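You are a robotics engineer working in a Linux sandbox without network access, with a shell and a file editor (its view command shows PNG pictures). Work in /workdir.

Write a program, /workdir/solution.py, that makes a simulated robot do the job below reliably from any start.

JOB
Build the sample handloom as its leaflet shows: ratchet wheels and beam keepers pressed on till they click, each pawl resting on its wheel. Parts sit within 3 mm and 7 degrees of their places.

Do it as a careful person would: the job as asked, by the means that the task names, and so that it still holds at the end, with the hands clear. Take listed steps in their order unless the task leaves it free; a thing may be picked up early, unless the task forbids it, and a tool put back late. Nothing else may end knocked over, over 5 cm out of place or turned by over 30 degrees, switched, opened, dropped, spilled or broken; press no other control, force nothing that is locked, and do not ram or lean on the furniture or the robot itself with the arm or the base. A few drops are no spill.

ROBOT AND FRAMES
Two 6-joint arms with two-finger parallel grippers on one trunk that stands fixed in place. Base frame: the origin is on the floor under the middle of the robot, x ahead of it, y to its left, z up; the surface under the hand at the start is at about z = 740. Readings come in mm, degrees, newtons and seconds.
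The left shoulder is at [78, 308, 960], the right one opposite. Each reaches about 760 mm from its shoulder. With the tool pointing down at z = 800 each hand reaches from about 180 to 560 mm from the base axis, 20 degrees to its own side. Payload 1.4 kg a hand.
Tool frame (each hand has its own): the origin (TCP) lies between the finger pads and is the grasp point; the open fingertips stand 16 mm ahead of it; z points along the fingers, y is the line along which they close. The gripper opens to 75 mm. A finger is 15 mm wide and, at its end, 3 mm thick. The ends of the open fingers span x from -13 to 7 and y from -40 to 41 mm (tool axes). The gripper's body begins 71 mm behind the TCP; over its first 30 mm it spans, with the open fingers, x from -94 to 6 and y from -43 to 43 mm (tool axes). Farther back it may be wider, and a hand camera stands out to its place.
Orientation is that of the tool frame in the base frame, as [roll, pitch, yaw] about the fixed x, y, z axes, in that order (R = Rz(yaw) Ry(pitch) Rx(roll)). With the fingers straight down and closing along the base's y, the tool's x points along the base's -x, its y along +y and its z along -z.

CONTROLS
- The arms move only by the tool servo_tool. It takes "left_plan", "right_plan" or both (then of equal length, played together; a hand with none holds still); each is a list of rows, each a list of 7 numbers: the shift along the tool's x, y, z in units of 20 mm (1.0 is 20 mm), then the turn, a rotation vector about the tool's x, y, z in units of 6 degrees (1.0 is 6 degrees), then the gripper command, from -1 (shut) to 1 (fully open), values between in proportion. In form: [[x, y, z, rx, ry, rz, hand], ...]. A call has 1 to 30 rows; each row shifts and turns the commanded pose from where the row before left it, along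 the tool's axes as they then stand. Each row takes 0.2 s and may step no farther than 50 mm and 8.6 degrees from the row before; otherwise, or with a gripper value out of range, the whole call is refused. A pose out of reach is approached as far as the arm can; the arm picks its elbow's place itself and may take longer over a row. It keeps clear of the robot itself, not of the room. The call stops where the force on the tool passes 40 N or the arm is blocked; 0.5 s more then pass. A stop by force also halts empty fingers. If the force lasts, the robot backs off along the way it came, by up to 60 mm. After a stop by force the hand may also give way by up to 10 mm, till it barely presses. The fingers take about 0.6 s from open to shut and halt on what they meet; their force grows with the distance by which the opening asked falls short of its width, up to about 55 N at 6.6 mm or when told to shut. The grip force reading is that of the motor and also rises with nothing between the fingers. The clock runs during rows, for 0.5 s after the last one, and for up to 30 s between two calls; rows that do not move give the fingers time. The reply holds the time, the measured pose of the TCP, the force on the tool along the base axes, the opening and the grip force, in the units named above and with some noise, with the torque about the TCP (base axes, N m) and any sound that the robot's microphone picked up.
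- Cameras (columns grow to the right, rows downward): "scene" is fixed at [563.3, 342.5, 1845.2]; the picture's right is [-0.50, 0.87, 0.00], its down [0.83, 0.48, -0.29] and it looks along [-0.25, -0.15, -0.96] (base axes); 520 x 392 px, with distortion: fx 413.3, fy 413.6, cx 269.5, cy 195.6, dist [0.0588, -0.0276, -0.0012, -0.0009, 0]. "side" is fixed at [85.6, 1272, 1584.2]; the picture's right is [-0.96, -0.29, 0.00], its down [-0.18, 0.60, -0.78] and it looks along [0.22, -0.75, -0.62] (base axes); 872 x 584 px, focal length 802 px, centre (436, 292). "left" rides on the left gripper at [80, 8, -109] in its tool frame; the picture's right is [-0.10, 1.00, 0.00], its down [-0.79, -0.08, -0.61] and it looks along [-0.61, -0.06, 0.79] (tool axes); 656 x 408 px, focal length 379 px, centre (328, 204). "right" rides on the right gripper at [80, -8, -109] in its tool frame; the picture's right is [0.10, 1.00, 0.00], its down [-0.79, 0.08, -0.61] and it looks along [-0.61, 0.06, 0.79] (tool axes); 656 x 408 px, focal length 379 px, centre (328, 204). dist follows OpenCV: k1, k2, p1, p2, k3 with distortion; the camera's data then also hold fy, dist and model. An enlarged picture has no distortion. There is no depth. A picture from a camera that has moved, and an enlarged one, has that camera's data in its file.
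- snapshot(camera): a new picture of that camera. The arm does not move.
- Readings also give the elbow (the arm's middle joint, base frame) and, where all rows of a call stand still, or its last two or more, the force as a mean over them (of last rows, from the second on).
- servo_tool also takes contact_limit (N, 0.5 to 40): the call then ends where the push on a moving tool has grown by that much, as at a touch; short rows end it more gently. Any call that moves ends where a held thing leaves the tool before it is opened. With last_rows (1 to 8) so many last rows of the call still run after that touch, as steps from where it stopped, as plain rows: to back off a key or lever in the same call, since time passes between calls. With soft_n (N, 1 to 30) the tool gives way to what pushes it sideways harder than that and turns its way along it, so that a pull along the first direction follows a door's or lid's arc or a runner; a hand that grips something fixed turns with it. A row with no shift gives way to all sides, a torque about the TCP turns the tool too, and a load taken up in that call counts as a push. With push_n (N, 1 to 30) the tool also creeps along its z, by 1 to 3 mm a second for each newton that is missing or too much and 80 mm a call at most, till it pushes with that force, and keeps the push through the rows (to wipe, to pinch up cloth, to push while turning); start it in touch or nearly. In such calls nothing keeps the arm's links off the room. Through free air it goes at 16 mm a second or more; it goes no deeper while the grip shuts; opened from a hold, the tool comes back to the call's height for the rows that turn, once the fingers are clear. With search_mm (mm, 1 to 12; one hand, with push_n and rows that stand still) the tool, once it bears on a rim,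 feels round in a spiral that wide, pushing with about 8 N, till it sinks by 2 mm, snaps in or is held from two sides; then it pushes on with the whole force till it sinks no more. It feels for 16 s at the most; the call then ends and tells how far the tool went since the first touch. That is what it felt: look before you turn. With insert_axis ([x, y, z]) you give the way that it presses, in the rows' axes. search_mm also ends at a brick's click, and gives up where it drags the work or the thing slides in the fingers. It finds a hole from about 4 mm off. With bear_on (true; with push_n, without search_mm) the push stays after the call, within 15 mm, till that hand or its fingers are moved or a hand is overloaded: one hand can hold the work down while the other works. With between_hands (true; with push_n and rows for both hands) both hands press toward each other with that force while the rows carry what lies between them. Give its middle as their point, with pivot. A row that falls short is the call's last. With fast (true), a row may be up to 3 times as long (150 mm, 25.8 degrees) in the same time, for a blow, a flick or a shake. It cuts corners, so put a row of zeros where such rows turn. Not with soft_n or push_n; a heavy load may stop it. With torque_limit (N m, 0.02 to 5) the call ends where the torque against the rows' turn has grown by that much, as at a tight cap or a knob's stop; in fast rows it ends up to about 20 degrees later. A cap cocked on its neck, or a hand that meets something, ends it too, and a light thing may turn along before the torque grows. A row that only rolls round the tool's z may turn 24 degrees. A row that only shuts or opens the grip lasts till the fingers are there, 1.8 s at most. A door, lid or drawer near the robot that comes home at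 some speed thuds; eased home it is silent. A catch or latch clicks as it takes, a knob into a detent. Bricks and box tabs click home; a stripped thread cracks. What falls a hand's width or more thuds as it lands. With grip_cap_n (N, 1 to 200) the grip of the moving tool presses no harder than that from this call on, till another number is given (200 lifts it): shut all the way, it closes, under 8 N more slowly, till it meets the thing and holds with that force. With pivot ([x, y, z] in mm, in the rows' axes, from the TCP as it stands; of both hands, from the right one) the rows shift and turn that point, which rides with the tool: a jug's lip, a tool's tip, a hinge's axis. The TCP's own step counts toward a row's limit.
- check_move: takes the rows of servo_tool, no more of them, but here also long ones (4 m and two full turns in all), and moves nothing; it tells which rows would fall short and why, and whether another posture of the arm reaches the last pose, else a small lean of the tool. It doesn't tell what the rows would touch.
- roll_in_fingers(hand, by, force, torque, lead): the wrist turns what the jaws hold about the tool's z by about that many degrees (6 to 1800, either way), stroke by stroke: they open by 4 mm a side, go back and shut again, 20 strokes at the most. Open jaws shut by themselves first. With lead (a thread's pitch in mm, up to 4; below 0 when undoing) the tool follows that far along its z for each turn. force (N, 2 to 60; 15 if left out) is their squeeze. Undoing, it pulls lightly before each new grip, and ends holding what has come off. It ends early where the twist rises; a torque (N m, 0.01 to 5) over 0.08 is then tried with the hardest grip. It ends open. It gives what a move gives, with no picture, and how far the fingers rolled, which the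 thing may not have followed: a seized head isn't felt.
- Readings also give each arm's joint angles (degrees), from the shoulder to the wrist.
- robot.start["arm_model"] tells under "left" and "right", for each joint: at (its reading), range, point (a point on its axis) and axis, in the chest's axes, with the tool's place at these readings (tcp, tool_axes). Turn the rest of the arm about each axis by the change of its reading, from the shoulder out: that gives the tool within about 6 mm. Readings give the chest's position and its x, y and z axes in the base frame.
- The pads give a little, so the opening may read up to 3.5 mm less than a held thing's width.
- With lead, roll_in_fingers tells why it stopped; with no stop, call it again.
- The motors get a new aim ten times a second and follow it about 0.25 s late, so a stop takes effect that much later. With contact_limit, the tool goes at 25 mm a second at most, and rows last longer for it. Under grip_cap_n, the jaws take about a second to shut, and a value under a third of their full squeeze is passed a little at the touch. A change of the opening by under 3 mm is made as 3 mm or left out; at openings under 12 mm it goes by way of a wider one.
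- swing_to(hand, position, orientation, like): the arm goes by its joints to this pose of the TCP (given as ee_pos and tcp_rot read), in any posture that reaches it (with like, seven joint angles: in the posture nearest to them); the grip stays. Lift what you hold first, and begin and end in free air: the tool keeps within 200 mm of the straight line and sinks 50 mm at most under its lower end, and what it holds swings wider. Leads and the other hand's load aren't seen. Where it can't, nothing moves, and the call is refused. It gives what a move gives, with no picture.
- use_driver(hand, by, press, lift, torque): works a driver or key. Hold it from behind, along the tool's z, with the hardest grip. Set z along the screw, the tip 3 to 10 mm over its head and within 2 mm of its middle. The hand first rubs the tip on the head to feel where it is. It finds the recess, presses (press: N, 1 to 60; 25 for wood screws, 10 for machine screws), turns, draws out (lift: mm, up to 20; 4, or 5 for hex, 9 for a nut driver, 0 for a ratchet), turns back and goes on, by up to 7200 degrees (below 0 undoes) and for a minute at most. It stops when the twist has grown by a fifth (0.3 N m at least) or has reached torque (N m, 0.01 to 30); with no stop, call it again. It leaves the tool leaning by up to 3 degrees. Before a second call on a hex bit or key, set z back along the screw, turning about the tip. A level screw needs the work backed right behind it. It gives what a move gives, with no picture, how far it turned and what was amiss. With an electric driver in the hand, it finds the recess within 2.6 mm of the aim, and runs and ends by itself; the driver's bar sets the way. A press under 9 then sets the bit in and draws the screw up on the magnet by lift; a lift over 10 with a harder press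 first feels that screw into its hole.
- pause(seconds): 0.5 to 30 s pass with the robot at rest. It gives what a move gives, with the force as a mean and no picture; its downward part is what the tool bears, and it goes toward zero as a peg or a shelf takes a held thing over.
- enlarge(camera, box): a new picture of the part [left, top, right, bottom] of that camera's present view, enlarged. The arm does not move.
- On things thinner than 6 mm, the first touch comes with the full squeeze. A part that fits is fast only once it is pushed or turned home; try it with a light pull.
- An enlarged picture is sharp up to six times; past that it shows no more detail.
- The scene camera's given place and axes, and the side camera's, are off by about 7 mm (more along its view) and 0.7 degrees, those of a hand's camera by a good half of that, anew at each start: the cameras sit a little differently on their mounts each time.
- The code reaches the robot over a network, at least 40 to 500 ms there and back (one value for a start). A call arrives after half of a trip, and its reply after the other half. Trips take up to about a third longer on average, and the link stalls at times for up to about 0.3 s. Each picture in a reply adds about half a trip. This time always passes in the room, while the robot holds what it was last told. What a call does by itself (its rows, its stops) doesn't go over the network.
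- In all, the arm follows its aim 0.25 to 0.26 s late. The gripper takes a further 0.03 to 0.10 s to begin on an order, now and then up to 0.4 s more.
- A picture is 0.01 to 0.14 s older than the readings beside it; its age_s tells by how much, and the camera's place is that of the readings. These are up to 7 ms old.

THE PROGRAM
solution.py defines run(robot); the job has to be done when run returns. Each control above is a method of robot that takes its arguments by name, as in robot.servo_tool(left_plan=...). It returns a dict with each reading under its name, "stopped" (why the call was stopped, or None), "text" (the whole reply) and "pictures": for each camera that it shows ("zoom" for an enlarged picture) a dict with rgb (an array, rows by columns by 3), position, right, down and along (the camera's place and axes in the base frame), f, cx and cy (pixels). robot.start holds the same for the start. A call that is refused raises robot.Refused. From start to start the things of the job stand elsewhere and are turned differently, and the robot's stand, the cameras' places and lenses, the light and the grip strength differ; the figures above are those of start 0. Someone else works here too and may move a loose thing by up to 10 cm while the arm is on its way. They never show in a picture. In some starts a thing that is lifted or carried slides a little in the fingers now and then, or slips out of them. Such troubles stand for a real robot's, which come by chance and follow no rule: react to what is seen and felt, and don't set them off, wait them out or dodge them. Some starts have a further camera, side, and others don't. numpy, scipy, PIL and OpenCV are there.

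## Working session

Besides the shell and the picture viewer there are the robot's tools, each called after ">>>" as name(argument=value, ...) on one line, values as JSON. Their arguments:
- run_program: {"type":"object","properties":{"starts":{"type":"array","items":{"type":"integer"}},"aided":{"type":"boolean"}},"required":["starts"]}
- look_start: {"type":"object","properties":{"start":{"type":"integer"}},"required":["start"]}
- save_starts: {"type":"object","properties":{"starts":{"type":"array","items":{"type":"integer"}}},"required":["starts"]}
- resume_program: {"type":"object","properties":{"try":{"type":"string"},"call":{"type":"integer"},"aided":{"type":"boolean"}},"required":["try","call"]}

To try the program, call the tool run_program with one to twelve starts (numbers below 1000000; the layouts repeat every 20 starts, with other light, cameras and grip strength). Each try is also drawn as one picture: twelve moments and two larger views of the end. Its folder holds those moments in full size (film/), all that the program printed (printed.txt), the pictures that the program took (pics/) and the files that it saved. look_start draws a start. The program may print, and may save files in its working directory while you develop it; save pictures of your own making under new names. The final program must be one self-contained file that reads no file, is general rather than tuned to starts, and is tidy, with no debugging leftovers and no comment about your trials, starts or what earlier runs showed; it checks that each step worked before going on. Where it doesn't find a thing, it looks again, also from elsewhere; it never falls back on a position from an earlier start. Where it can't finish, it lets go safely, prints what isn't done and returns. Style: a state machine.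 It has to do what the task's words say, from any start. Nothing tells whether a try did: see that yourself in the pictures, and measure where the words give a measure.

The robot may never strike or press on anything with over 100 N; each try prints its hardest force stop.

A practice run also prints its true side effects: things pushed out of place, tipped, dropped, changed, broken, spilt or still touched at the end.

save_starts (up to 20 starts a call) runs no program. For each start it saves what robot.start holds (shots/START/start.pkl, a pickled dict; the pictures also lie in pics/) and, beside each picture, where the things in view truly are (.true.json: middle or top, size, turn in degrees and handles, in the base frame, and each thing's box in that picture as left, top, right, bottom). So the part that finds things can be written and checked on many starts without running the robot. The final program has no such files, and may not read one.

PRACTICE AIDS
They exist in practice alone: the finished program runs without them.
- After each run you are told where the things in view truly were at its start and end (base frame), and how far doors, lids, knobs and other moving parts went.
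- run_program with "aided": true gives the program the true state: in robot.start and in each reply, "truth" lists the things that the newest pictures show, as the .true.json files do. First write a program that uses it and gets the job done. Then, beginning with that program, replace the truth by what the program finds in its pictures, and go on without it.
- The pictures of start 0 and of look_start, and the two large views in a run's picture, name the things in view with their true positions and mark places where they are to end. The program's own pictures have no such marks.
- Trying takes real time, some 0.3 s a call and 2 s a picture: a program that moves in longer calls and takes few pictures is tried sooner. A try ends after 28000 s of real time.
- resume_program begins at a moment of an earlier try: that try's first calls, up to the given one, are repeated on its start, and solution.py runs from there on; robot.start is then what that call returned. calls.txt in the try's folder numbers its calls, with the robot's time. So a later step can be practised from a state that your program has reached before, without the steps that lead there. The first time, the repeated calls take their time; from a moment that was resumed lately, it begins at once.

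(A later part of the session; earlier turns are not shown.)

```bash
cd /workdir && cat src/b_models.py src/e_plan.py
```

```text
# ---------------------------------------------------------------- the kit

TABLE = 740.0
ANY, WOOD, TAN, SIDE, BROWN, GREY, RED, YELLOW, WHITE, BLUE, CRIMSON, METAL = range(12)


def tint(green, blue, slant, long, narrow):
    """A colour as an ellipse in the plane of log(G/R) and log(B/R)."""
    way = unit([slant, 1.0])
    return [green, blue, way[0] / long, way[1] / long, way[1] / narrow, -way[0] / narrow]


PALETTE = np.array([
    [0] * 6, tint(-0.38, -0.88, 0.42, 0.42, 0.10), tint(-0.29, -0.70, 0.42, 0.38, 0.10),
    tint(-0.54, -1.25, 0.28, 0.70, 0.15), tint(-0.24, -0.38, 0.45, 0.36, 0.13),
    tint(-0.04, -0.08, 0.45, 0.30, 0.12), tint(-0.92, -1.35, 0.55, 0.50, 0.18),
    tint(-0.28, -2.10, 0.03, 0.90, 0.20), tint(-0.09, -0.22, 0.50, 0.28, 0.10),
    tint(0.35, 0.85, 0.55, 0.45, 0.14), tint(-1.30, -1.45, 0.70, 0.55, 0.22), [0] * 6])
SHADES = {WHITE: 1, GREY: -1, BROWN: -1}

ORIGIN = (0, 0, 0)


def mirrored(make):
    return [make(s) for s in (-1, 1)]


def base_shape():
    """The origin is the middle of the top; x runs along the grooves."""
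    deep = (-14, 0)
    solids = [box((-160, 160), (-105, 105), (-22, -14), WOOD), box((-160, 160), (-53.5, 53.5), deep, WOOD)]
    for s in (-1, 1):
        solids += [box((-160, 160), (s * 91.5, s * 105), deep, WOOD), box((-160, 160), (s * 74.5, s * 78.5), deep, WOOD)]
        solids += mirrored(lambda t: box((t * 145.5, t * 160), (s * 78.5, s * 91.5), deep, WOOD))
        solids += mirrored(lambda t: box((t * 12.5, t * 160), (s * 53.5, s * 74.5), deep, WOOD))
    return Shape(solids)


def comb(xs, half, lows, highs, colour):
    return [box(xs[i:i + 2], (-half, half), zs, colour) for i, zs in enumerate(zip(lows, highs))]


def side_shape(pinned):
    xs = [-145, -133.6, -122.4, -91.6, -78.4, -60, -46.5, -23.5, 60, 78.4, 91.6, 122.4, 133.6, 145]
    tops = [80, 62, 80, 48.6, 80, 105, 97, 105, 80, 48.6, 80, 62, 80]
    pins = mirrored(lambda s: rod((s * 42, 0, 88), Y, (-26, -6), 3.9, METAL)) if pinned else []
    return Shape(comb(xs, 6, [0] * 13, tops, SIDE) + pins)


def beam_shape(yarn):
    """x runs from the steel stub to the knob."""
    core = [((-110, -94.8), 4, METAL), ((-94.8, 92.6), 6, WOOD), ((-77.5, 77.5), 15, WOOD), ((92.6, 107.6), 16.9, WOOD)]
    return Shape([rod(ORIGIN, X, *piece) for piece in core + yarn])


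def wheel_shape():
    """Its flanks mirror whatever is near, so only the toothed rims of its faces are looked for."""
    rim = [turn(Z, 22.5 * k + a) @ (r, 0, 0) for k in range(16) for a, r in ((-8, 20), (-2.5, 22), (2.5, 22), (8, 20))]
    body = Solid([turn(Z, 22.5 * k) @ (21, 0, z) for k in range(16) for z in (-6.9, 6.9)], METAL, seen=False)
    face = Solid([turn(Z, 45 * k) @ (16, 0, z) for k in range(8) for z in (-7, 7)], GREY, seen=False)
    lines = [(a + z * Z, b + z * Z) for a, b in zip(rim, rim[1:] + rim[:1]) for z in (-7, 7)]
    return Shape([body, face], mirrored(lambda s: ((0, 0, 7 * s), Z, 4.6)), lines, spacing=1.5)


def pawl_shape():
    """The origin is the middle of the hole; x runs to the tip."""
    shank = Solid([(x, s * y, z) for x, y in ((4, 7.5), (52, 4.8), (54.7, 0)) for s in (-1, 1) for z in (-5, 5)], RED)
    return Shape([rod(ORIGIN, Z, (-5, 5), 9, RED), shank], holes=mirrored(lambda s: ((0, 0, 5 * s), Z, 4.3)), spacing=1.5)


def tray_solids(ys):
    rim = (5.5, 15.5)
    return ([box((-160, 160), ys, (0, 5.5), TAN), box((-160, 160), (ys[0], ys[0] + 5), rim, TAN),
             box((-160, 160), (ys[1] - 5, ys[1]), rim, TAN)]
            + mirrored(lambda s: box((s * 155, s * 160), (ys[0] + 5, ys[1] - 5), rim, TAN)))


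def frame_tray_shape():
    solids = tray_solids((-250.5, 35.5))
    for s in (-1, 1):
        solids += [box((s * 37, s * 53), ys, (5.5, 23), TAN)
                   for ys in ((-197, -191.5), (-180.5, -149.5), (-138.5, -107.5), (-96.5, -50.5), (-37.5, -6.5), (6.5, 20))]
        solids += [box((s * 105.5, s * 139), (-229, -191), (5.5, 27), TAN)]
    return Shape(solids, spacing=3)


def fittings_tray_shape():
    solids = tray_solids((-128, 148)) + [box((-125, 125), (-111.3, -85), (5.5, 26.5), TAN)]
    for ys in ((28, 41.5), (54.5, 105.5), (118.5, 131)):
        solids += mirrored(lambda s: box((s * 81, s * 89), ys, (5.5, 37.5), TAN))
    return Shape(solids, spacing=3)


SHAPES = {
    'table': Shape([box((-200, 1200), (-900, 1200), (-30, 0), ANY, seen=False)]),
    'leaflet': Shape([Solid([(x, y, z) for x, z in ((0, 0), (150, 258), (190, 0)) for y in (-210, 210)], WHITE)],
                     spacing=6, berth=12),
    'base': base_shape(),
    'frame tray': frame_tray_shape(),
    'fittings tray': fittings_tray_shape(),
    'plain side': side_shape(False),
    'pinned side': side_shape(True),
    'rail': Shape(comb([-103, -92, -78, 78, 92, 103], 5, [0, 18, 0, 18, 0], [44] * 5, WOOD)),
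    'post': Shape([box((-12, 12), (-10, 10), (0, 37.5), WOOD), box((-12, 12), (-10, 2), (37.5, 110), WOOD)]
                  + mirrored(lambda s: box((s * 5.6, s * 12), (2, 10), (37.5, 110), WOOD))),
    'heddle': Shape([box((-61.5, 61.5), (-5, 5), zs, BROWN) for zs in ((0, 12.5), (77.3, 90))]
                    + mirrored(lambda s: box((s * 52, s * 61.5), (-5, 5), (12.5, 77.3), BROWN))
                    + [box((-55, 55), (-1, 1), (5, 85), METAL, seen=False)]),
    'cloth beam': beam_shape([((-60, 60), 17, WHITE)]),
    'warp beam': beam_shape([((24 * k - 60, 24 * k - 36), 20, (BLUE, CRIMSON)[k % 2]) for k in range(5)]),
    'shuttle': Shape([box((-100, 100), (-10.8, 10.8), (-5, 5), WOOD),
                      Solid([(s * x, t * y, u * z) for x, y, z in ((53.5, 10.8, 6.5), (50.5, 13.5, 6.5), (50.5, 10.8, 9.5))
                             for s in (-1, 1) for t in (-1, 1) for u in (-1, 1)], YELLOW)]),
    'wheel': wheel_shape(),
    'pawl': pawl_shape(),
    'keeper': Shape([box((-15, 15), (-7.5, 7.5), (0, 12), BROWN), box((-6, 6), (-6, 6), (-17, 0), BROWN)], spacing=1.0),
}

# The heights at which parts can rest on the things that hold them.
FLOORS = {'base': 0.0, 'frame tray': 5.5, 'fittings tray': 5.5}

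# Where the parts are packed, in the frame of their tray.
PACKING = {
    'frame tray': [('plain side', flat(0, 0, 9)), ('pinned side', flat(0, -44, 9)), ('rail', flat(0, -102, 9)),
                   ('rail', flat(0, -144, 9)), ('heddle', flat(0, -186, 9)),
                   ('post', flat(-122, -210, 9, 90)), ('post', flat(122, -210, 9, 90))],
    'fittings tray': [('cloth beam', flat(0, 112, 32)), ('warp beam', flat(0, 48, 32)), ('shuttle', flat(0, 0, 15.5))]
    + [('wheel', flat(x, -50, 13)) for x in (-115, -45)] + [('pawl', flat(x, -50, 11)) for x in (8, 86)]
    + [('keeper', flat(x, -98, 27)) for x in (-105, -35, 35, 105)],
}


# ---------------------------------------------------------------- planning

class Setback(Exception):
    """A step did not work out; the text says how."""


def sunk(shape, points):
    """For each set of points in a shape's frame: how far the nearest lies outside it, if that is near."""
    outside = np.maximum(shape.low - points, points - shape.high).max(-1)
    least = np.maximum(outside.min(1), Obstacles.NEAR)
    i, j = np.nonzero(outside < Obstacles.NEAR)
    if len(i):
        np.minimum.at(least, i, shape.depth(points[i, j]))
    return least


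def gaps(shape, other, poses):
    """The room between two shapes, for each pose of the first in the frame of the other."""
    return np.minimum(sunk(other, apply(poses, shape.probes)), sunk(shape, apply(np.linalg.inv(poses), other.probes)))


class Obstacles:
    """Things that stand still while something moves."""

    NEAR = 32.0

    def __init__(self, things):
        self.shapes = [t.shape for t in things]
        self.into = np.array([inv(t.T) for t in things])
        self.middles = np.array([apply(t.T, t.shape.middle) for t in things])
        self.lows, self.highs, self.reaches, self.berths = (
            np.array([getattr(s, a) for s in self.shapes]) for a in ('low', 'high', 'reach', 'berth'))

    def room(self, pieces, most=16.0):
        """For each row of the pieces' poses: the least room, less the berths, and at most most."""
        room = np.full(len(pieces[0][1]), most)
        for shape, poses in pieces:
            corners = apply(poses, list(itertools.product(*zip(shape.low, shape.high))))
            local = apply(self.into, corners.reshape(-1, 3)).reshape(len(self.shapes), -1, 8, 3)
            theirs = apply(np.linalg.inv(poses), self.middles)
            far = np.maximum(np.maximum(self.lows[:, None] - local.max(2), local.min(2) - self.highs[:, None]).max(-1),
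                             (np.maximum(shape.low - theirs, theirs - shape.high).max(-1) - self.reaches).T)
            berths = self.berths + shape.berth
            for k in np.argsort(far.min(1)):
                rows = np.flatnonzero(far[k] - berths[k] < np.where(room > -3, room, -np.inf))
                if len(rows):
                    room[rows] = np.minimum(room[rows], gaps(shape, self.shapes[k], self.into[k] @ poses[rows]) - berths[k])
        return room


class Mover:
    """An arm with its opening and its load, among obstacles. The robot itself guards its trunk by the readings."""

    GUARDED = Obstacles([Thing('trunk', TRUNK, pose())])

    def __init__(self, arm, things, opening, load=None, grip=None):
        self.arm, self.opening, self.load, self.grip = arm, opening, load, grip
        self.obstacles = Obstacles([t for t in things if t is not load])

    def room(self, qs, most=16.0):
        pieces = self.arm.pieces(qs, self.opening)
        loaded = [(self.load.shape, pieces[2][1] @ self.grip)] if self.load else []
        read = hand_pieces(self.arm.nominal @ frames(np.asarray(qs))[3], self.opening)
        room = np.minimum(self.obstacles.room(pieces[:-2] + loaded, most), self.GUARDED.room(read, most + 3) - 3)
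        return np.minimum(room, self.obstacles.room([(s, T @ pose(90 * Z)) for s, T in pieces[-2:-1]], most))

    def steps(self, a, b, step, degrees):
        """Rows from a to b by the joints, without a."""
        fine = np.linspace(a, b, 9)
        tools = frames(fine)[3]
        way = np.linalg.norm(np.diff(tools[:, :3, 3], axis=0), axis=1).max()
        turned = max(angle(A.T @ B) for A, B in zip(tools[:-1, :3, :3], tools[1:, :3, :3]))
        return np.linspace(a, b, 1 + max(1, math.ceil(8 * max(way / step, turned / degrees))))[1:]

    def route(self, start, goal):
        """Corners of a free way between two sets of joint angles."""
        ends = self.room([start, goal])

        def free(a, b):
            qs = self.steps(a, b, 18, 5)
            away = np.minimum(*(np.abs(qs - end).max(1) + 2 * room for end, room in zip((start, goal), ends)))
            needed = np.minimum(away / 2 - 1.5, 12)
            return all((self.room(qs[part], 12.5) > needed[part]).all()
                       for part in (slice(len(qs) // 2, None, 5), slice(None)))

        if free(start, goal):
            return [start, goal]
        rng, trees = np.random.default_rng(1), ([[start]], [[goal]])
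        for turn_number in range(400):
            grown, other = trees[turn_number % 2], trees[1 - turn_number % 2]
            branch = grown[rng.integers(len(grown)) if turn_number > 12 else 0]
            q = branch[-1] + rng.uniform(0, 0.5) * (other[0][0] - branch[-1]) + rng.normal(size=6) * min(2 + turn_number / 3, 20)
            q = np.clip(q + rng.uniform(0, 1) * np.array([0, -26, -6, 14, 0, 0]), LOWEST, HIGHEST)
            if self.room([q])[0] > 8 and free(branch[-1], q):
                grown.append(branch + [q])
                nearest = min(other, key=lambda b: np.abs(b[-1] - q).sum())
                if free(q, nearest[-1]):
                    corners = grown[-1] + nearest[::-1]
                    return self.straightened(corners if corners[0] is start else corners[::-1], free)
        raise Setback('no free way for the arm')

    @staticmethod
    def straightened(corners, free):
        kept, at = corners[:1], 0
        while at < len(corners) - 1:
            at = next(k for k in range(len(corners) - 1, at, -1) if k == at + 1 or free(corners[at], corners[k]))
            kept.append(corners[at])
        return kept

    def rows(self, start, goal):
        corners = self.route(start, goal)
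        pace = (30, 6) if self.load else (42, 7.5)
        return np.vstack([self.steps(a, b, *pace) for a, b in zip(corners, corners[1:])])
```

```bash
cd /workdir && cat src/f_loom.py
```

```text
# ---------------------------------------------------------------- the loom

U, V = 0, 1


class Fitting:
    """How a kind of part goes home, along way in the base's frame. U and V are the two directions across that way.

    The part leads with a point nose mm ahead of its origin. rims tells with how many mm to go it can land on
    something, and in which directions it is then to be swept. In each direction it comes leaning by slant degrees
    and aside mm from its middle, and its guides may give way by give mm. For the last short mm there is no room
    for the fingers."""

    def __init__(self, nose, rims, slant, aside, give=(0, 0), way=-Z, short=0.0, clicks=False):
        self.nose, self.rims, self.way, self.short, self.clicks = nose, rims, way, short, clicks
        self.slant, self.aside, self.give = (np.array(pair, float) for pair in (slant, aside, give))
        self.levels = np.array([max((left for left, axes in rims.items() if axis in axes), default=0) for axis in (U, V)])
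        self.entry = max(rims) + 2


FITTINGS = {
    'side': Fitting(0, {14: (V, U)}, (1, 12), (3, 4)),
    'post': Fitting(0, {17: (V, U)}, (8, 8), (4, 4)),
    'rail': Fitting(-18, {36: (V,), 18: (U,)}, (12, 0), (3.5, 0), (0, 4)),
    'beam': Fitting(0, {41: (V,), 30: (U,)}, (0, 0), (0, 0), (0, 3)),
    'wheel': Fitting(7, {17: (V, U)}, (0, -12), (0, 3), way=Y, short=9, clicks=True),
    'keeper': Fitting(17, {17: (U,)}, (12, 0), (4, 0), clicks=True),
    'pawl': Fitting(5, {16: (V, U)}, (0, -12), (0, 3), way=Y, short=4),
    'heddle': Fitting(0, {72.5: (U, V)}, (10, 2), (3.5, 2), (4, 4)),
    'shuttle': Fitting(5, {8: (U,)}, (8, 0), (4, 0)),
}


class Place:
    """Where a part belongs, in the base's frame."""

    def __init__(self, kind, T):
        self.kind, self.T, self.fitting = kind, T, FITTINGS[kind.split()[-1]]
        self.part, self.done = None, False


def leaflet_steps():
    upright = spun(X, 90)
    return [
        [Place('plain side', flat(0, 85, -14)), Place('pinned side', flat(0, -85, -14))],
        [Place('post', flat(0, 64, -17, 180)), Place('post', flat(0, -64, -17))]
        + mirrored(lambda s: Place('rail', flat(s * 128, 0, 30, 90))),
        [Place('cloth beam', flat(-85, 0, 40.6, 90)), Place('warp beam', flat(85, 0, 40.6, 90))],
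        mirrored(lambda s: Place('wheel', pose((s * 85, -100, 40.6)) @ upright))
        + [Place('keeper', flat(s * 85, t * 85, 66)) for t in (-1, 1) for s in (-1, 1)],
        mirrored(lambda s: Place('pawl', flat(s * 42, -100, 74, 90 - 90 * s) @ upright))
        + [Place('heddle', flat(0, 0, 20.5, 90)), Place('shuttle', flat(-35, 0, 88, 90))]]


class Hold:
    """A family of grips: the fingertips at one of the tips, closing along across, and pointing along towards
    after a lean about across. They open by gap a side, and only a hold that fits is used to put a part in."""

    def __init__(self, tips, across, towards, width, leans=range(-60, 61, 10), gap=7.0, fits=True, cost=0.0):
        self.width, self.gap, self.fits = width, gap, fits
        self.tools, self.costs = [], []
        for (rank, tip), lean, y in itertools.product(enumerate(tips), leans, (across, -across)):
            z = turn(across, lean) @ towards
            self.tools.append(pose(tip - TIP[2] * z, np.column_stack([np.cross(y, z), y, z])))
            self.costs.append(cost + 0.3 * rank + (lean / 70) ** 2)


class Kind:
    """The grips of a kind of part as tool poses in its frame, and the turns that leave it as it was."""

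    def __init__(self, name, holds, alike):
        self.shape, self.alike = SHAPES[name], np.array(alike)
        rows = [(T, cost, h.width, h.gap, h.fits) for h in holds for T, cost in zip(h.tools, h.costs)]
        tools, costs, widths, gaps, fits = (np.array(column) for column in zip(*rows))
        alone = Obstacles([Thing(name, self.shape, pose())])
        free = alone.room(hand_pieces(tools, widths + 2 * gaps)) > 1.5
        self.tools = (self.alike[:, None] @ tools[free]).reshape(-1, 4, 4)
        self.costs, self.widths, self.gaps, self.fits = (np.tile(a[free], len(alike)) for a in (costs, widths, gaps, fits))
        self.openings = self.widths + 2 * self.gaps


@functools.cache
def kind_of(name):
    same, half_turn = [pose()], [pose(), spun(Z, 180)]
    if name.endswith('side'):
        return Kind(name, [Hold([(0, 0, 77), (12, 0, 77), (-12, 0, 77)], Y, -Z, 12)], same)
    if name.endswith('beam'):
        tips = [(x, 0, -7) for x in (0, 20, -20, 40, -40)]
        return Kind(name, [Hold(tips, Y, -Z, 34 if name == 'cloth beam' else 40, range(-60, 61, 15), gap=5.0)],
                    [spun(X, a) for a in range(0, 360, 20)])
    if name == 'rail':
        return Kind(name, [Hold([(x, 0, 24) for x in (0, 25, -25)], Y, -Z, 10)], half_turn)
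    if name == 'post':
        return Kind(name, [Hold([(0, 0, 88), (0, 0, 96)], X, -Z, 24),
                           Hold([(0, 0, 40)], X, -Z, 24, (-90, -70, 70, 90), fits=False)], same)
    if name == 'heddle':
        return Kind(name, [Hold([(x, 0, 72) for x in (0, 25, -25)], Y, -Z, 10)], half_turn)
    if name == 'shuttle':
        return Kind(name, [Hold([(x, 0, -4) for x in (0, 20, -20, 40, -40)], Y, -Z, 27, gap=5.0)],
                    half_turn + [T @ spun(X, 180) for T in half_turn])
    if name == 'keeper':
        wide = range(-90, 91, 15)
        return Kind(name, [Hold([(0, 0, 2.5), (0, 0, 5), (8, 0, 4), (11, 0, 4)], Y, -Z, 15, wide, gap=5.0),
                           Hold([(0, 0, 2.5), (0, 0, 5), (0, 3, 6), (0, -3, 6)], X, -Z, 30, wide, gap=4.0, cost=0.3),
                           Hold([(0, y, -10) for y in (3, -3)], X, -Z, 12, (-120, -90, 90, 120), gap=5.0, fits=False)], half_turn)
    if name == 'wheel':
        return Kind(name, [Hold([(0, 0, -4)], Y, -Z, 44, (-40, -20, 0, 20, 40), gap=5.0, fits=False),
                           Hold([(10, 0, 0)], Z, -X, 14, (0,), gap=4.0)],
                    [spun(Z, a) @ spun(X, b) for a in np.arange(0, 360, 22.5) for b in (0, 180)])
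    return Kind(name, [Hold([(0, 0, -2.5)], Y, -Z, 18, (-40, -20, 0, 20, 40), gap=5.0, fits=False),
                       Hold([(44, 0, -2.5)], Y, -Z, 11, (-40, -20, 0, 20, 40), gap=5.0, fits=False, cost=0.5),
                       Hold([(26, -4, 0)], Z, -Y, 10, range(-45, 46, 15), gap=4.0)], [pose(), spun(X, 180)])


def rests_of(name):
    """The poses in which a part can lie on the level z = 0; in the first it is safe to put it down."""
    ups = {'post': (Z, X, -X, Y, -Y), 'keeper': (Z, -Z, (0, 1, 0.09), (0.88, 0, 0.47)), 'rail': (Z, Y), 'heddle': (Z, Y),
           'plain side': (Z, Y, -Y), 'pinned side': (Z, -Y, (0, 0.97, 0.23)), 'pawl': (Z, (-0.08, 1, 0))}.get(name, [Z])
    turned = [Rotation.align_vectors([Z], [unit(up)])[0].as_matrix() for up in ups]
    return [pose(-(SHAPES[name].corners @ R[2]).min() * Z, R) for R in turned]


class Leg:
    """One hand's share in moving a part: its grip, the part's pose at the end, and what happens there."""

    PLACE, PASS, PUT_DOWN = 'place', 'pass', 'put down'

    def __init__(self, arm, tool, width, gap, fits, end=None, ending=None):
        self.arm, self.tool, self.width, self.gap, self.fits = arm, tool, width, gap, fits
        self.opening, self.end, self.ending = width + 2 * gap, end, ending

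    def until(self, end, ending):
        return Leg(self.arm, self.tool, self.width, self.gap, self.fits, end, ending)


class Planner:
    """Finds the legs that take a part to its place: directly, from hand to hand, or by way of a put-down."""

    BACK, LIFT, STAND_OFF = 45.0, 45.0, 20.0
    PASSING, RESTING = 5.0, 7.0

    def __init__(self, arms, things, part, place, base):
        self.arms, self.part, self.kind = arms, part, kind_of(part.name)
        self.things = [t for t in things if t is not part]
        way, short = base[:3, :3] @ place.fitting.way, place.fitting.short
        self.goals = base @ place.T @ self.kind.alike
        self.short, self.out = -way * short, -way * (place.fitting.entry + self.STAND_OFF - short)
        fits, count = self.kind.fits, len(self.kind.tools)
        self.last_costs = {arm: np.full(count, np.inf) for arm in arms}
        self.last_ends = {arm: np.zeros((count, 4, 4)) for arm in arms}
        for arm in arms:
            self.last_costs[arm][fits], self.last_ends[arm][fits] = self.placing(
                arm, self.kind.tools[fits], self.kind.openings[fits])

    def ease(self, arm, tools, openings, away, most=150):
        """What it costs to work at each of some tool poses, to come along the fingers and to leave by away."""
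        qs = [arm.joints(T) for T in (tools, tools @ pose(-self.BACK * Z), shifted(tools, away))]
        cost = sum(strain(q) for q in qs) / 3 + 2.5 * (1 + tools[:, 2, 2])
        rows = np.argsort(cost)[:min(most, np.isfinite(cost).sum())]
        eased = np.full(len(cost), np.inf)
        if len(rows):
            room = Mover(arm, self.things, np.tile(openings[rows], 3)).room(np.vstack([q[rows] for q in qs]), 8.0)
            eased[rows] = cost[rows] + cramped(room.reshape(3, -1).min(0))
        return eased

    def picking(self, arm, T, costs=0.0):
        """For each grip, the cost of picking the part up from the pose T, on top of the given costs."""
        costs, kind = costs + self.kind.costs, self.kind
        ks = np.isfinite(costs)
        costs[ks] += self.ease(arm, T @ kind.tools[ks], kind.openings[ks], self.LIFT * Z, 300)
        return costs

    def placing(self, arm, tools, openings):
        """For each of some grips: the cost of putting the part in with it, and the part's pose then."""
        every = (shifted(self.goals, self.short) @ tools[:, None]).reshape(-1, 4, 4)
        _, first, back = np.unique((every.reshape(-1, 16) @ np.sqrt(np.arange(16))).round(4), True, True)
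        cost = self.ease(arm, every[first], np.repeat(openings, len(self.goals))[first], self.out)
        cost = cost[back].reshape(len(tools), -1)
        return cost.min(1), self.goals[cost.argmin(1)]

    def leg(self, arm, k):
        kind = self.kind
        return Leg(arm, kind.tools[k], kind.widths[k], kind.gaps[k], kind.fits[k], self.last_ends[arm][k], Leg.PLACE)

    def plan(self, held=None):
        """The cost and the legs, beginning with the leg held if the part is in a hand already."""
        if held:
            cost, end = self.placing(held.arm, held.tool[None], np.array([held.opening]))
            firsts, plans = [(0.0, held)], [(cost[0] if held.fits else np.inf, [held.until(end[0], Leg.PLACE)])]
        else:
            firsts, plans = [], []
            for arm in self.arms:
                costs = self.picking(arm, self.part.T)
                firsts += [(costs[k], self.leg(arm, k)) for k in np.argsort(costs)[:25] if np.isfinite(costs[k])]
                costs = costs + self.last_costs[arm]
                plans.append((costs.min(), [self.leg(arm, costs.argmin())]))
        for planning in (self.passing, self.resting):
            plans += planning(firsts, min(cost for cost, _ in plans))
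        cost, legs = min(plans, key=lambda plan: plan[0])
        return cost, legs if np.isfinite(cost) else []

    def passing(self, firsts, limit):
        pairs, plans = [], []
        for cost, leg in firsts:
            taker = next(a for a in self.arms if a is not leg.arm)
            costs = cost + self.PASSING + self.kind.costs + self.last_costs[taker]
            ks = np.argsort(costs)[:min(200, (costs < limit).sum())]
            if len(ks):
                costs = costs[ks] + cramped(self.between_hands(leg, ks) - 1)
                pairs += [(costs[i], leg, self.leg(taker, ks[i])) for i in np.argsort(costs)[:5]]
        for cost, giving, taking in sorted(pairs, key=lambda pair: pair[0])[:40]:
            if cost + 0.5 < limit:
                effort, end = self.meeting(giving, taking)
                plans.append((cost + effort, [giving.until(end, Leg.PASS), taking]))
                limit = min(limit, cost + effort)
        return plans

    def between_hands(self, leg, ks):
        """The room between the hand of a leg and hands with the grips ks, either of them open."""
        kind, rooms = self.kind, []
        for mine, theirs in ((leg.width, kind.openings), (leg.opening, kind.widths)):
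            hand = [Thing('hand', shape, T[0]) for shape, T in hand_pieces(leg.tool[None], mine)]
            rooms.append(Obstacles(hand).room(hand_pieces(kind.tools[ks], theirs[ks]), 8.0))
        return np.minimum(*rooms)

    def meeting(self, giving, taking):
        """The cost of the best pose at which to pass the part on, and that pose."""
        poses = meeting_poses()
        qs = [[leg.arm.joints(poses @ leg.tool @ pose(-back * Z)) for back in (0, self.BACK)] for leg in (giving, taking)]
        cost = sum(strain(q) + (q[:, 3:] ** 2).sum(1) / 12000 for pair in qs for q in pair) / 2
        for k in np.argsort(cost)[:min(8, np.isfinite(cost).sum())]:
            giver, taker = giving.arm.body(qs[0][0][k], giving.opening), taking.arm.pieces(qs[1][0][k], taking.opening)
            rooms = [Obstacles(giver).room(taker[4:]), Obstacles(giver[4:]).room(taker[:4]),
                     Mover(giving.arm, self.things, giving.opening, self.part, inv(giving.tool)).room([qs[0][0][k]]),
                     Mover(taking.arm, self.things, taking.opening).room([qs[1][0][k]])]
            if min(rooms) > 12:
                return cost[k], poses[k]
        return np.inf, None

    def spots(self, count=500):
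        """Poses in which the part can be left on a tray or on the base."""
        rng, shape, rest = np.random.default_rng(0), self.kind.shape, rests_of(self.part.name)[0]
        floors = [t.T @ pose(rng.uniform(t.shape.low, t.shape.high) * (1, 1, 0) + FLOORS[t.name] * Z)
                  for t in self.things if t.name in FLOORS for _ in range(count)]
        spots = np.array([T @ spun(Z, rng.uniform(0, 360)) @ rest @ self.kind.alike[rng.integers(len(self.kind.alike))]
                          for T in floors])
        spots = spots[Obstacles(self.things).room([(shape, shifted(spots, 8 * Z))], 8.0) > 7.5]
        under = apply(spots, shape.corners[np.argsort(shape.corners[:, 0])[::1 + len(shape.corners) // 16]])
        under[:, :, 2] = under[:, :, 2].min(1, keepdims=True) - 3
        borne = [t.shape.depth(apply(inv(t.T), under.reshape(-1, 3))) < 0 for t in self.things if t.name in FLOORS]
        return spots[np.any(borne, 0).reshape(len(spots), -1).all(1)]

    def resting(self, firsts, limit):
        if not firsts or limit < self.RESTING + 2:
            return []
        spots, plans = self.spots(), []

        def rough(arm, tools, costs):
            at = (spots[:, None] @ tools).reshape(-1, 4, 4)
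            return (strain(arm.joints(at)) + 2.5 * (1 + at[:, 2, 2])).reshape(len(spots), -1).T + costs[:, None]
        lasts = {arm: np.argsort(costs + self.kind.costs)[:60] for arm, costs in self.last_costs.items()}
        putting = np.vstack([rough(leg.arm, leg.tool[None], np.array([cost])) for cost, leg in firsts])
        taking = np.vstack([rough(arm, self.kind.tools[ks], self.last_costs[arm][ks]) for arm, ks in lasts.items()])
        total = putting.min(0) + taking.min(0)
        for k in np.argsort(total)[:min(10, np.isfinite(total).sum())]:
            options = [firsts[i] for i in np.argsort(putting[:, k])[:3]]
            costs = [cost + self.ease(leg.arm, (spots[k] @ leg.tool)[None], np.array([leg.opening]), self.LIFT * Z)[0]
                     for cost, leg in options]
            cost = min(costs) + min(self.picking(arm, spots[k], self.last_costs[arm]).min() for arm in self.arms)
            plans.append((cost + self.RESTING, [options[np.argmin(costs)][1].until(spots[k], Leg.PUT_DOWN)]))
        return plans


def cramped(room):
    """What it costs to work with so little room."""
    return np.where(room > 0.8, 4 / np.maximum(room, 0.8) - 0.5, np.inf)


@functools.cache
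def meeting_poses(count=5000):
    poses = np.tile(np.eye(4), (count, 1, 1))
    poses[:, :3, :3] = Rotation.random(count, 0).as_matrix()
    poses[:, :3, 3] = np.random.default_rng(0).uniform((330, -90, 930), (470, 90, 1020), (count, 3))
    return poses
```

```bash
cd /workdir && cat src/g_world.py src/c_vision.py
```

```text
# ---------------------------------------------------------------- what is where

class World:
    """The arms and the things as far as they are known, and the ways of looking at them."""

    def __init__(self, robot):
        self.robot = robot
        self.arms = [Arm(robot, name) for name in ('left', 'right')]
        self.trunk = Thing('trunk', TRUNK, pose())
        self.things = [Thing('table', SHAPES['table'], flat(0, 0, TABLE)), self.trunk, Thing('shoulders', SHOULDERS, pose())]
        self.overhead = camera_pose(robot.start['pictures']['scene'])
        self.built = {}

    def named(self, name):
        return [t for t in self.things if t.name == name]

    @property
    def base(self):
        return self.named('base')[0]

    @property
    def holders(self):
        return [t for t in self.things if t.name in FLOORS]

    def riders(self, holder):
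        return [holder] + [t for t in self.things if t.holder is holder]

    def other(self, arm):
        return next(a for a in self.arms if a is not arm)

    def bodies(self):
        return [t for arm in self.arms for t in arm.body()]

    def mover(self, arm, opening=None):
        things = self.things + self.other(arm).body()
        return Mover(arm, things, max(arm.opening, arm.asked) if opening is None else opening, arm.load, arm.grip)

    def travel(self, arm, q):
        arm.watching = False
        arm.play(self.mover(arm).rows(arm.aim, q))
        if apart(arm.tool, arm.aimed)[0] > 12:
            arm.aim = arm.q

    def reach(self, arm, tool):
        """Takes the tool from anywhere to a pose in free air."""
        arm.local = np.eye(4)
        q = arm.joints(tool)
        if not np.isfinite(strain(q)):
            raise Setback('out of reach')
        self.travel(arm, q)

    def park(self, arm):
        arm.local = np.eye(4)
        if np.abs(arm.aim - arm.parked).max() > 1:
            self.travel(arm, arm.parked)

    def zoomed(self, camera, T, point=None, size=None):
        """A view from a camera at T: all of it, or the part that is size mm high round a point."""
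        whole = View(self.robot.start['pictures'][camera], T)
        middle, extent = whole.size / 2, whole.size
        if point is not None:
            middle, depth = whole.project(point)
            extent = whole.size * np.clip(size * whole.f / depth / whole.size[1], 1 / 6, 1)
        corner = np.clip(middle - extent / 2, 0, whole.size - extent)
        reply = self.robot.enlarge(camera=camera, box=np.r_[corner, corner + extent].round().astype(int).tolist())
        return View(reply['pictures']['zoom'], T)

    def sliding(self, holder, shift, degrees):
        return Freedom(self.riders(holder), apply(holder.T, holder.shape.middle), (shift, shift, 0), (0, 0, degrees))

    def find_big(self, view, name, yaws):
        """Looks all over the table for a tray, the base or the leaflet, and takes it in with what it holds."""
        group = [(SHAPES[name], pose())] + [(SHAPES[kind], T) for kind, T in PACKING.get(name, [])]
        known, level, options = self.things + self.bodies(), TABLE - SHAPES[name].low[2], []
        found = [T for _, T in hunt(view, group, known, (520, 250, level), (350, 750), 8, yaws, 24)]
        taken = [apply(t.T, t.shape.middle)[:2] for t in self.holders]
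        for T in [T for T in found if all(np.linalg.norm(apply(T, group[0][0].middle)[:2] - p) > 200 for p in taken)][:4]:
            T = hunt(view, group, known, T[:3, 3], (60, 60), 4, heading(T) + np.arange(-8, 9, 2), 1)[0][1]
            holder = Thing(name, SHAPES[name], T)
            things = [holder] + [Thing(kind, SHAPES[kind], T @ local, holder) for kind, local in PACKING.get(name, [])]
            fit = Fit([view], things, known + things,
                      [Freedom(things, T[:3, 3], (8, 8, 0), (0, 0, 2)), Freedom(things, T[:3, 3], (0, 0, 6), (0.6, 0.6, 0))], 24)
            lying = flat(*holder.T[:2, 3], level, heading(holder.T)) @ inv(holder.T)
            for thing in things:
                thing.T = lying @ thing.T
            if fit.support[holder] > 0.4:
                options.append((fit.score, things))
        if not options:
            raise Setback(f'the {name} is not to be seen')
        self.things += max(options, key=lambda option: option[0])[1]

    def survey(self):
        """Finds the big things in the picture from above, and that camera's true pose with them."""
        del self.things[3:]
        whole = self.zoomed('scene', self.overhead)
        for name, yaws in (('fittings tray', range(0, 360, 8)), ('base', range(0, 180, 8)),
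                           ('frame tray', range(0, 360, 8)), ('leaflet', range(-48, 49, 8))):
            self.find_big(whole, name, yaws)
        views = [whole] + [self.zoomed('scene', self.overhead, apply(t.T, t.shape.middle), 380) for t in self.holders]
        big, middle = self.holders + self.named('leaflet'), self.base.T[:3, 3]
        freedoms = [Freedom(views + self.things[3:], middle, (12, 12, 0), (0, 0, 0.7)),
                    Freedom(views, middle, (0, 0, 10), (0.7, 0.7, 0))]
        Fit(views, big + [self.trunk], self.things + self.bodies(), freedoms + [self.sliding(t, 4, 1) for t in big], 64)
        self.overhead = whole.T

    def vantage(self, arm, point, bearing, slope, distance):
        """The tool pose from which the hand's camera sees a point past the fingers; bearing is from the arm's foot."""
        x, y = point[:2] - arm.nominal[:2, 3]
        R = turn(Z, math.degrees(math.atan2(y, x)) + bearing) @ turn(Y, slope - 69) @ DOWN
        return pose(point - R @ (distance * turn(Y, -21) @ Z + arm.mount[:3, 3]), R)

    def calibrate(self, arm):
        """Finds where the camera sits on the hand by the fingers, and the arm's errors by the things."""
        tray = self.named('frame tray' if arm.side > 0 else 'fittings tray')[0]
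        near, far = apply(tray.T, tray.shape.middle), self.base.T[:3, 3]
        shots = [(0.5, 0, 55), (0.0, 0, 75), (0.2, 75, 65), (0.2, -75, 65), (1.0, 0, 50), (0.4, 45, 45), (0.4, -45, 45),
                 (0.0, 0, 40)]
        fingers, nominal, pictures = arm.body()[:3], arm.mount, []
        for thing in fingers:
            thing.T = inv(arm.tool) @ thing.T
        for share, bearing, slope in shots:
            qs = arm.joints(np.array([self.vantage(arm, near + share * (far - near), bearing, slope, d) for d in (400, 450, 500)]))
            qs = qs[np.isfinite(strain(qs))]
            lower = arm.joints(shifted(arm.links(qs)[3], (20, 0, -45)))
            qs = qs[self.mover(arm).room(np.where(np.isfinite(lower), lower, qs)) > 15] if len(qs) else qs
            if len(qs):
                self.travel(arm, qs[0])
                pictures.append(self.robot.snapshot(camera=arm.name)['pictures'][arm.name])
                views = [View(p, nominal) for p in pictures]
                Fit(views, fingers[:2], fingers, [Freedom(views, nominal[:3, 3], (1.9, 1.9, 4), 0.25, nominal[:3, :3])], 16)
                arm.mount = views[0].T
                view = View(pictures[-1], arm.tool @ arm.mount)
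                riding = self.riding(arm, view)
                seen = self.holders + [t for t in self.things if t.name.endswith(('side', 'beam'))]
                fit = Fit([view], seen, self.things + riding.members[1:] + self.other(arm).body(), [riding], 100, 150)
                if fit.share(seen) > 0.5:
                    arm.learn(view.T, riding.basis @ fit.spread @ riding.basis.T)
        if len(arm.sightings) < 3:
            raise Setback(f'the {arm.name} camera does not show the things')

    @staticmethod
    def riding(arm, view):
        """The freedom of a hand's camera, with all that rides with it."""
        freedom = Freedom([view] + arm.body()[:3] + ([arm.load] if arm.load else []), arm.tool[:3, 3], 1, 1)
        freedom.basis = arm.camera_doubt()
        return freedom

    def watch(self, arm, point, things):
        """Brings a free hand to where its camera shows some things round a point, from another side than the other's."""
        arm.local, other, options = np.eye(4), self.other(arm), []
        stands = itertools.product(range(-60, 61, 20), (12, 25, 38, 52), (320, 400, 480, 560, 640))
        qs = arm.joints(np.array([self.vantage(arm, point, *stand) for stand in stands]))
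        qs = qs[strain(qs) < 2]
        qs = qs[self.mover(arm).room(qs, 24.0) > 23] if len(qs) else qs
        points = [apply(t.T, t.shape.points) for t in things]
        points = [p[np.argsort(np.linalg.norm(p - point, axis=1))[:360:8]] for p in points]
        screens, sight = self.things + other.body(), unit(point - (other.tool @ other.mount)[:3, 3])
        for q in qs:
            eye = (arm.links(q)[3, 0] @ arm.mount)[:3, 3]
            seen = [(cast(eye, p - eye, screens, lambda t: t.shape.fringe)[0] > 0.997).mean() + 0.02 for p in points]
            across = np.linalg.norm(np.cross(unit(point - eye), sight))
            options.append((seen[0] * np.mean(seen[1:]) * across / (1 + strain(q) + np.abs(q - arm.aim).max() / 200), q))
        if options:
            self.travel(arm, max(options, key=lambda option: option[0])[1])
            arm.watching = True

    def look(self, arm, parts=(), freedoms=(), starts=12, close=None):
        """Fits the trays, the loom, the hand's load and some more parts to a picture from the hand.

        The part close is also looked at from above, and by the other hand if that is watching."""
        views = [View(self.robot.snapshot(camera=arm.name)['pictures'][arm.name], arm.tool @ arm.mount)]
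        riding, tool, other = self.riding(arm, views[0]), arm.tool, self.other(arm)
        freedoms = [riding, *freedoms] + [self.sliding(t, 1.5, 0.4) for t in self.holders]
        parts = list(dict.fromkeys([*parts, *self.holders, *self.built]))
        if close:
            field = apply(close.T, close.shape.middle), close.shape.reach + 170
            views.append(self.zoomed('scene', self.overhead, *field))
            if other.watching:
                views.append(self.zoomed(other.name, other.tool @ other.mount, *field))
                freedoms.append(self.riding(other, views[-1]))
        if arm.load:
            slipped = untwist(arm.grip @ inv(arm.flush), np.zeros(3)) * (1, 0, 1, 0, 1, 0)
            arm.load.T = tool @ twist(slipped, np.zeros(3)) @ arm.flush
            freedoms.append(Freedom([arm.load], tool[:3, 3], (1.5, 0.4, 1.5), (0.5, 3, 0.5), tool[:3, :3]))
            parts.append(arm.load)
        fit = Fit(views, parts, self.things + riding.members[1:4] + arm.body()[3:] + other.body(), freedoms, starts, 160)
        for seeing, view in zip((arm, other), views[::2]):
            seeing.local = view.T @ inv(seeing.camera(seeing.q, seeing.errors))
        if arm.load:
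            arm.grip = inv(arm.tool) @ arm.load.T
        return fit
# ---------------------------------------------------------------- seeing

class Thing:
    """A shape with a pose in the base frame; holder is the tray or base that it rests on."""

    def __init__(self, name, shape, T, holder=None):
        self.name, self.shape, self.T, self.holder = name, shape, T, holder


class View:
    """A picture with the pose T of its camera (x right, y down, z ahead)."""

    def __init__(self, picture, T):
        self.T, self.f = T, picture['f']
        self.centre = np.array([picture['cx'], picture['cy']]) - 0.5
        self.rgb = cv2.GaussianBlur(picture['rgb'].astype(np.float32), (0, 0), 0.7)
        self.size = np.array(self.rgb.shape[1::-1])

    @property
    def eye(self):
        return self.T[:3, 3]

    def project(self, points):
        local = (np.asarray(points, float) - self.eye) @ self.T[:3, :3]
        return self.centre + self.f * local[..., :2] / np.maximum(local[..., 2:], 1.0), local[..., 2]

    def rays(self, pixels):
        flat_part = (np.asarray(pixels, float) - self.centre) / self.f
        return np.concatenate([flat_part, np.ones_like(flat_part[..., :1])], -1) @ self.T[:3, :3].T

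    def on_level(self, pixels, z):
        rays = self.rays(pixels)
        return self.eye + rays * (z - self.eye[2]) / rays[..., 2:]

    def shows(self, pixels, border=3):
        return ((pixels > border) & (pixels < self.size - 1 - border)).all(-1)

    def sample(self, pixels):
        return cv2.remap(self.rgb, pixels.astype(np.float32), None, cv2.INTER_LINEAR,
                         borderMode=cv2.BORDER_REPLICATE)


def cast(eye, rays, things, grow=lambda thing: 0.0):
    """For each ray: where it first meets one of the things, and the colour there."""
    nearest, colours = np.full(len(rays), np.inf), np.zeros(len(rays), int)
    ways = unit(rays)
    for thing in things:
        R = thing.T[:3, :3]
        local_eye = (eye - thing.T[:3, 3]) @ R
        to_middle = R @ (thing.shape.middle - local_eye)
        near = np.flatnonzero(to_middle @ to_middle - (ways @ to_middle) ** 2 < (thing.shape.reach + 3) ** 2)
        if len(near):
            at, solid = thing.shape.hit(local_eye, rays[near] @ R, grow(thing))
            closer = (at < nearest[near]) & (at > 0)
            nearest[near[closer]] = at[closer]
            colours[near[closer]] = np.array([s.colour for s in thing.shape.solids])[solid[closer]]
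    return nearest, colours


def chroma(rgb):
    """Hue and saturation as two numbers that shadows hardly change."""
    logs = np.log(rgb + 6.0)
    return logs[..., 1:] - logs[..., :1]


def likeness(rgb, colour):
    """From 0 to 1: how well rgb fits a colour of the palette."""
    model = PALETTE[colour]
    off = chroma(rgb) - model[..., :2]
    first = (off * model[..., 2:4]).sum(-1)
    second = (off * model[..., 4:6]).sum(-1)
    return np.exp(-0.5 * (first ** 2 + second ** 2))


class Freedom:
    """An uncertain motion of some things and views; each column of basis is one sigma of it."""

    def __init__(self, members, pivot, shift, tilt, axes=np.eye(3)):
        self.members, self.pivot = list(members), np.array(pivot, float)
        sigmas = np.r_[np.broadcast_to(shift, 3), np.radians(np.broadcast_to(tilt, 3))]
        self.basis = (np.kron(np.eye(2), axes) * sigmas)[:, sigmas > 0]

    def move(self, amounts):
        motion = twist(self.basis @ amounts, self.pivot)
        for member in self.members:
            member.T = motion @ member.T

    def speeds(self, points):
        """How each point moves with each column: points by 3 by columns."""
        arms = (points - self.pivot)[:, None, :]
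        return (self.basis[:3].T + np.cross(self.basis[3:].T, arms)).transpose(0, 2, 1)


class Marks:
    """Points on the edges of one thing that a view shows, and the edges found across them."""

    PEAKS = 6

    def __init__(self, view, thing, scene, most):
        self.view, self.thing, self.scene = view, thing, scene
        points, tangents = thing.shape.outline(apply(inv(thing.T), view.eye))
        points, tangents = apply(thing.T, points), tangents @ thing.T[:3, :3].T
        pixels, depth = view.project(points)
        ahead = view.project(points + 0.1 * tangents)[0] - pixels
        pace = np.linalg.norm(ahead, axis=1) * 10 * thing.shape.spacing
        keep = np.flatnonzero((depth > 40) & view.shows(pixels) & (pace > 0.25 * thing.shape.spacing * view.f / depth))
        keep = keep[(keep * 0.618034) % 1 < pace[keep] / 4]
        keep = keep[(keep * 0.414214) % 1 < 3 * most / max(len(keep), 1)]
        first = cast(view.eye, points[keep] - view.eye, scene, lambda t: -0.1 if t is thing else t.shape.fringe)[0]
        keep = keep[first > 1 - 1.0 / depth[keep]]
        keep = keep[(keep * 0.732051) % 1 < most / max(len(keep), 1)]
        self.points, self.pixels, self.depth = points[keep], pixels[keep], depth[keep]
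        self.tangent = unit(ahead[keep]) if len(keep) else ahead[keep]
        self.normal = self.tangent[:, ::-1] * [-1, 1]
        self.noise = np.hypot(0.6, 0.2 * view.f / self.depth)

    def pull(self):
        """Pixels across the edge for each mm that a point moves."""
        back = -(self.normal * (self.pixels - self.view.centre)).sum(1, keepdims=True)
        return np.hstack([self.normal * self.view.f, back]) / self.depth[:, None] @ self.view.T[:3, :3].T

    def slopes(self, freedoms):
        pull, columns = self.pull(), []
        for freedom in freedoms:
            sign = (self.thing in freedom.members) - (self.view in freedom.members)
            columns.append(sign * np.einsum('ni,nik->nk', pull, freedom.speeds(self.points)))
        return np.hstack(columns)

    def search(self, reach):
        """Finds the likeliest edges up to reach pixels to either side of each point."""
        view, reach = self.view, int(reach) + 4
        steps = np.arange(-reach, reach + 1)
        line = self.pixels[:, None] + steps[:, None] * self.normal[:, None]
        rgb = sum(view.sample(line + k * self.tangent[:, None]) for k in (-3, -1, 1, 3)) / 4
        change = np.linalg.norm(rgb[:, 2:] - rgb[:, :-2], axis=2)
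        strength = (change / (rgb[:, 1:-1].mean(2) + 30))[:, 2:-2]
        left, middle, right = change[:, 1:-3], change[:, 2:-2], change[:, 3:-1]
        weight = strength ** 2 / (strength ** 2 + 0.07 ** 2) * (0.7 + 0.3 * np.minimum(strength / 0.4, 1))
        weight *= (middle > left) & (middle >= right) & view.shows(line[:, 3:-3])
        self.sides = [cast(view.eye, view.rays(self.pixels + k * self.normal), self.scene)[1] for k in (-2.5, 2.5)]
        for colours, beside in zip(self.sides, (rgb[:, :-6], rgb[:, 6:])):
            weight *= 0.12 + 0.88 * likeness(beside, colours[:, None])
        offset = steps[3:-3] + 0.5 * (left - right) / np.minimum(left - 2 * middle + right, -1e-3)
        best = np.argsort(-weight * (1.3 - np.abs(steps[3:-3]) / reach), axis=1)[:, :self.PEAKS]
        self.offsets, self.weights = (np.take_along_axis(a, best, 1) for a in (offset, weight))


class Fit:
    """Moves the freedoms till the things' edges lie on the edges in the views.

    scene holds everything that may hide an edge; support tells afterwards, for each thing, the share
    of its edge points that found an edge, and count how many of them were in view."""

    ALIKE = 5.0

    def __init__(self, views, things, scene, freedoms, starts=48, most=260):
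        self.freedoms = freedoms
        self.cuts = np.cumsum([0] + [f.basis.shape[1] for f in freedoms])
        self.amounts, self.spread = np.zeros(self.cuts[-1]), np.eye(self.cuts[-1])
        self.support, self.count, self.score = dict.fromkeys(things, 0.0), dict.fromkeys(things, 0), 0.0
        for scale, tries in ((1.0, starts), (0.25, starts // 4), (0.0, 0)):
            self.marks = [m for m in (Marks(v, t, scene, most) for v in views for t in things) if len(m.points)]
            if self.marks:
                self.settle(scale, tries + 1)

    def settle(self, scale, tries):
        slopes = [m.slopes(self.freedoms) for m in self.marks]
        for marks, J in zip(self.marks, slopes):
            doubt = np.percentile(np.linalg.norm(J, axis=1), 85)
            marks.search(np.clip(3 * scale * doubt + 4 * marks.noise.mean(), 5, 110))
        J = np.vstack(slopes)
        offsets, weights, noise = (np.concatenate([getattr(m, a) for m in self.marks]).astype(np.float32)
                                   for a in ('offsets', 'weights', 'noise'))
        doubt = scale * np.linalg.norm(J, axis=1)

        def match(steps, width):
            miss = offsets - (steps @ J.T).astype(np.float32)[:, :, None]
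            near = weights * np.exp(-0.5 * np.minimum((miss / width[:, None].astype(np.float32)) ** 2, 50))
            total = near.sum(2)
            merit = np.log1p(near.max(2) / 0.15).sum(1) / self.ALIKE - 0.5 * ((self.amounts + steps) ** 2).sum(1)
            return (near * miss).sum(2) / (total + 1e-9), total / (total + 0.15), merit

        steps = np.random.default_rng(0).normal(size=(8 * tries, J.shape[1])) * scale
        steps = steps[np.argsort(-match(steps, noise + 0.3 * doubt)[2])[:tries]]
        steps[0] = 0
        for stage, share in enumerate((0.35, 0.25, 0.18, 0.12, 0.08, 0.05, 0.03, 0.015, 0, 0, 0)):
            width = 1.3 * noise + share * doubt
            miss, trust, merit = match(steps, width)
            if stage in (4, 7):
                best = np.argsort(-merit)[:max(1, len(steps) // 2)]
                steps, miss, trust = steps[best], miss[best], trust[best]
            weighted = (trust / (self.ALIKE * (0.7 * width) ** 2))[:, None, :] * J.T
            firm = weighted @ J + np.eye(J.shape[1])
            steps = steps + np.linalg.solve(firm, weighted @ miss[:, :, None] - (self.amounts + steps)[:, :, None])[..., 0]
        miss, trust, merit = match(steps, 1.3 * noise)
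        best = merit.argmax()
        self.amounts, self.spread, self.score = self.amounts + steps[best], np.linalg.inv(firm[best]), merit[best]
        for freedom, amounts in zip(self.freedoms, np.split(steps[best], self.cuts[1:-1])):
            freedom.move(amounts)
        cuts = np.cumsum([len(m.points) for m in self.marks])[:-1]
        for marks, misses, trusts in zip(self.marks, np.split(miss[best], cuts), np.split(trust[best], cuts)):
            marks.miss, marks.trust = misses, trusts
        for thing in self.support:
            found = np.concatenate([m.trust > 0.55 for m in self.marks if m.thing is thing] + [[]])
            self.support[thing], self.count[thing] = found.sum() / max(len(found), 1), len(found)

    def share(self, things):
        """The support of some things together."""
        return sum(self.support[t] * self.count[t] for t in things) / max(sum(self.count[t] for t in things), 1)

    def doubt(self, thing, other, point):
        """Covariance of where a point of thing lies against other."""
        speeds = np.hstack([((thing in f.members) - (other in f.members)) * f.speeds(np.array([point]))[0]
                            for f in self.freedoms])
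        return speeds @ self.spread @ speeds.T




def stencil(group, T, eye, level, cell, half):
    """The colours of a group of shapes at the pose T, as the eye sees them against a level, round T."""
    labels = np.zeros((2 * half + 1, 2 * half + 1), np.uint8)
    solids = [(apply(T @ local, s.corners), s.colour) for shape, local in group for s in shape.solids]
    for corners, colour in sorted(solids, key=lambda s: s[0][:, 2].max()):
        cells = ((eye + (corners - eye) * (level - eye[2]) / (corners[:, 2:] - eye[2]) - T[:3, 3])[:, :2] / cell + half)
        cv2.fillConvexPoly(labels, cv2.convexHull((cells * 8).astype(np.int32)), int(colour), shift=3)
    return labels


def hunt(view, group, screens, centre, span, cell, yaws, count):
    """Scores and poses of the likeliest places, by its colours, of a group of shapes that stands level.

    It is sought up to span from centre in x and y, wherever the screens don't hide the view."""
    corners = np.vstack([apply(local, shape.corners) for shape, local in group])
    half = int(1.25 * np.linalg.norm(corners, axis=1).max() / cell) + 4
    level = centre[2] + corners[:, 2].mean()
    steps = [cell * np.arange(-n, n + 1) for n in (np.array(span) / cell).astype(int) + half]
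    points = np.stack(np.broadcast_arrays(centre[0] + steps[0], centre[1] + steps[1][:, None], level), -1)
    pixels, depth = view.project(points)
    seen = view.shows(pixels) & (depth > 40)
    seen[seen] = cast(view.eye, points[seen] - view.eye, screens, lambda t: max(t.shape.fringe, 0))[0] > 1
    rgb = view.sample(pixels)
    colours = {s.colour for shape, _ in group for s in shape.solids} - {ANY, METAL}
    light = np.log((rgb.mean(2) + 5) / (np.median(rgb.mean(2)[seen]) + 5)) if seen.any() else 0.0
    votes = {c: likeness(rgb, c) * (np.clip(4 * SHADES[c] * light - 0.6, 0, 1) if c in SHADES else 1) for c in colours}
    votes = {c: ((vote - 0.4) * seen).astype(np.float32) for c, vote in votes.items()}
    found = []
    for yaw in yaws:
        labels = stencil(group, flat(*centre, yaw), view.eye, level, cell, half)
        rim = cv2.dilate(labels, np.ones((3, 3), np.uint8), iterations=3) * (labels == 0)
        score, total = 0.0, 0.0
        for colour in colours:
            for sign, cells in ((1, labels == colour), (-2, rim == colour)):
                if cells.any():
                    kernel = cells.astype(np.float32) * np.float32(sign / math.sqrt(cells.sum()))
                    score, total = score + cv2.matchTemplate(votes[colour], kernel, cv2.TM_CCORR), total + np.abs(kernel).sum()
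        peaks = np.argwhere(score >= cv2.dilate(score, np.ones((7, 7), np.uint8)))
        for i, j in peaks[np.argsort(-score[tuple(peaks.T)])[:count]]:
            found.append((2 * score[i, j] / total, flat(*points[i + half, j + half, :2], centre[2], yaw)))
    best = []
    for score, T in sorted(found, key=lambda f: -f[0]):
        if len(best) < count and all(apart(T, other)[0] > 6 * cell or apart(T, other)[1] > 40 for _, other in best):
            best.append((score, T))
    return best
```

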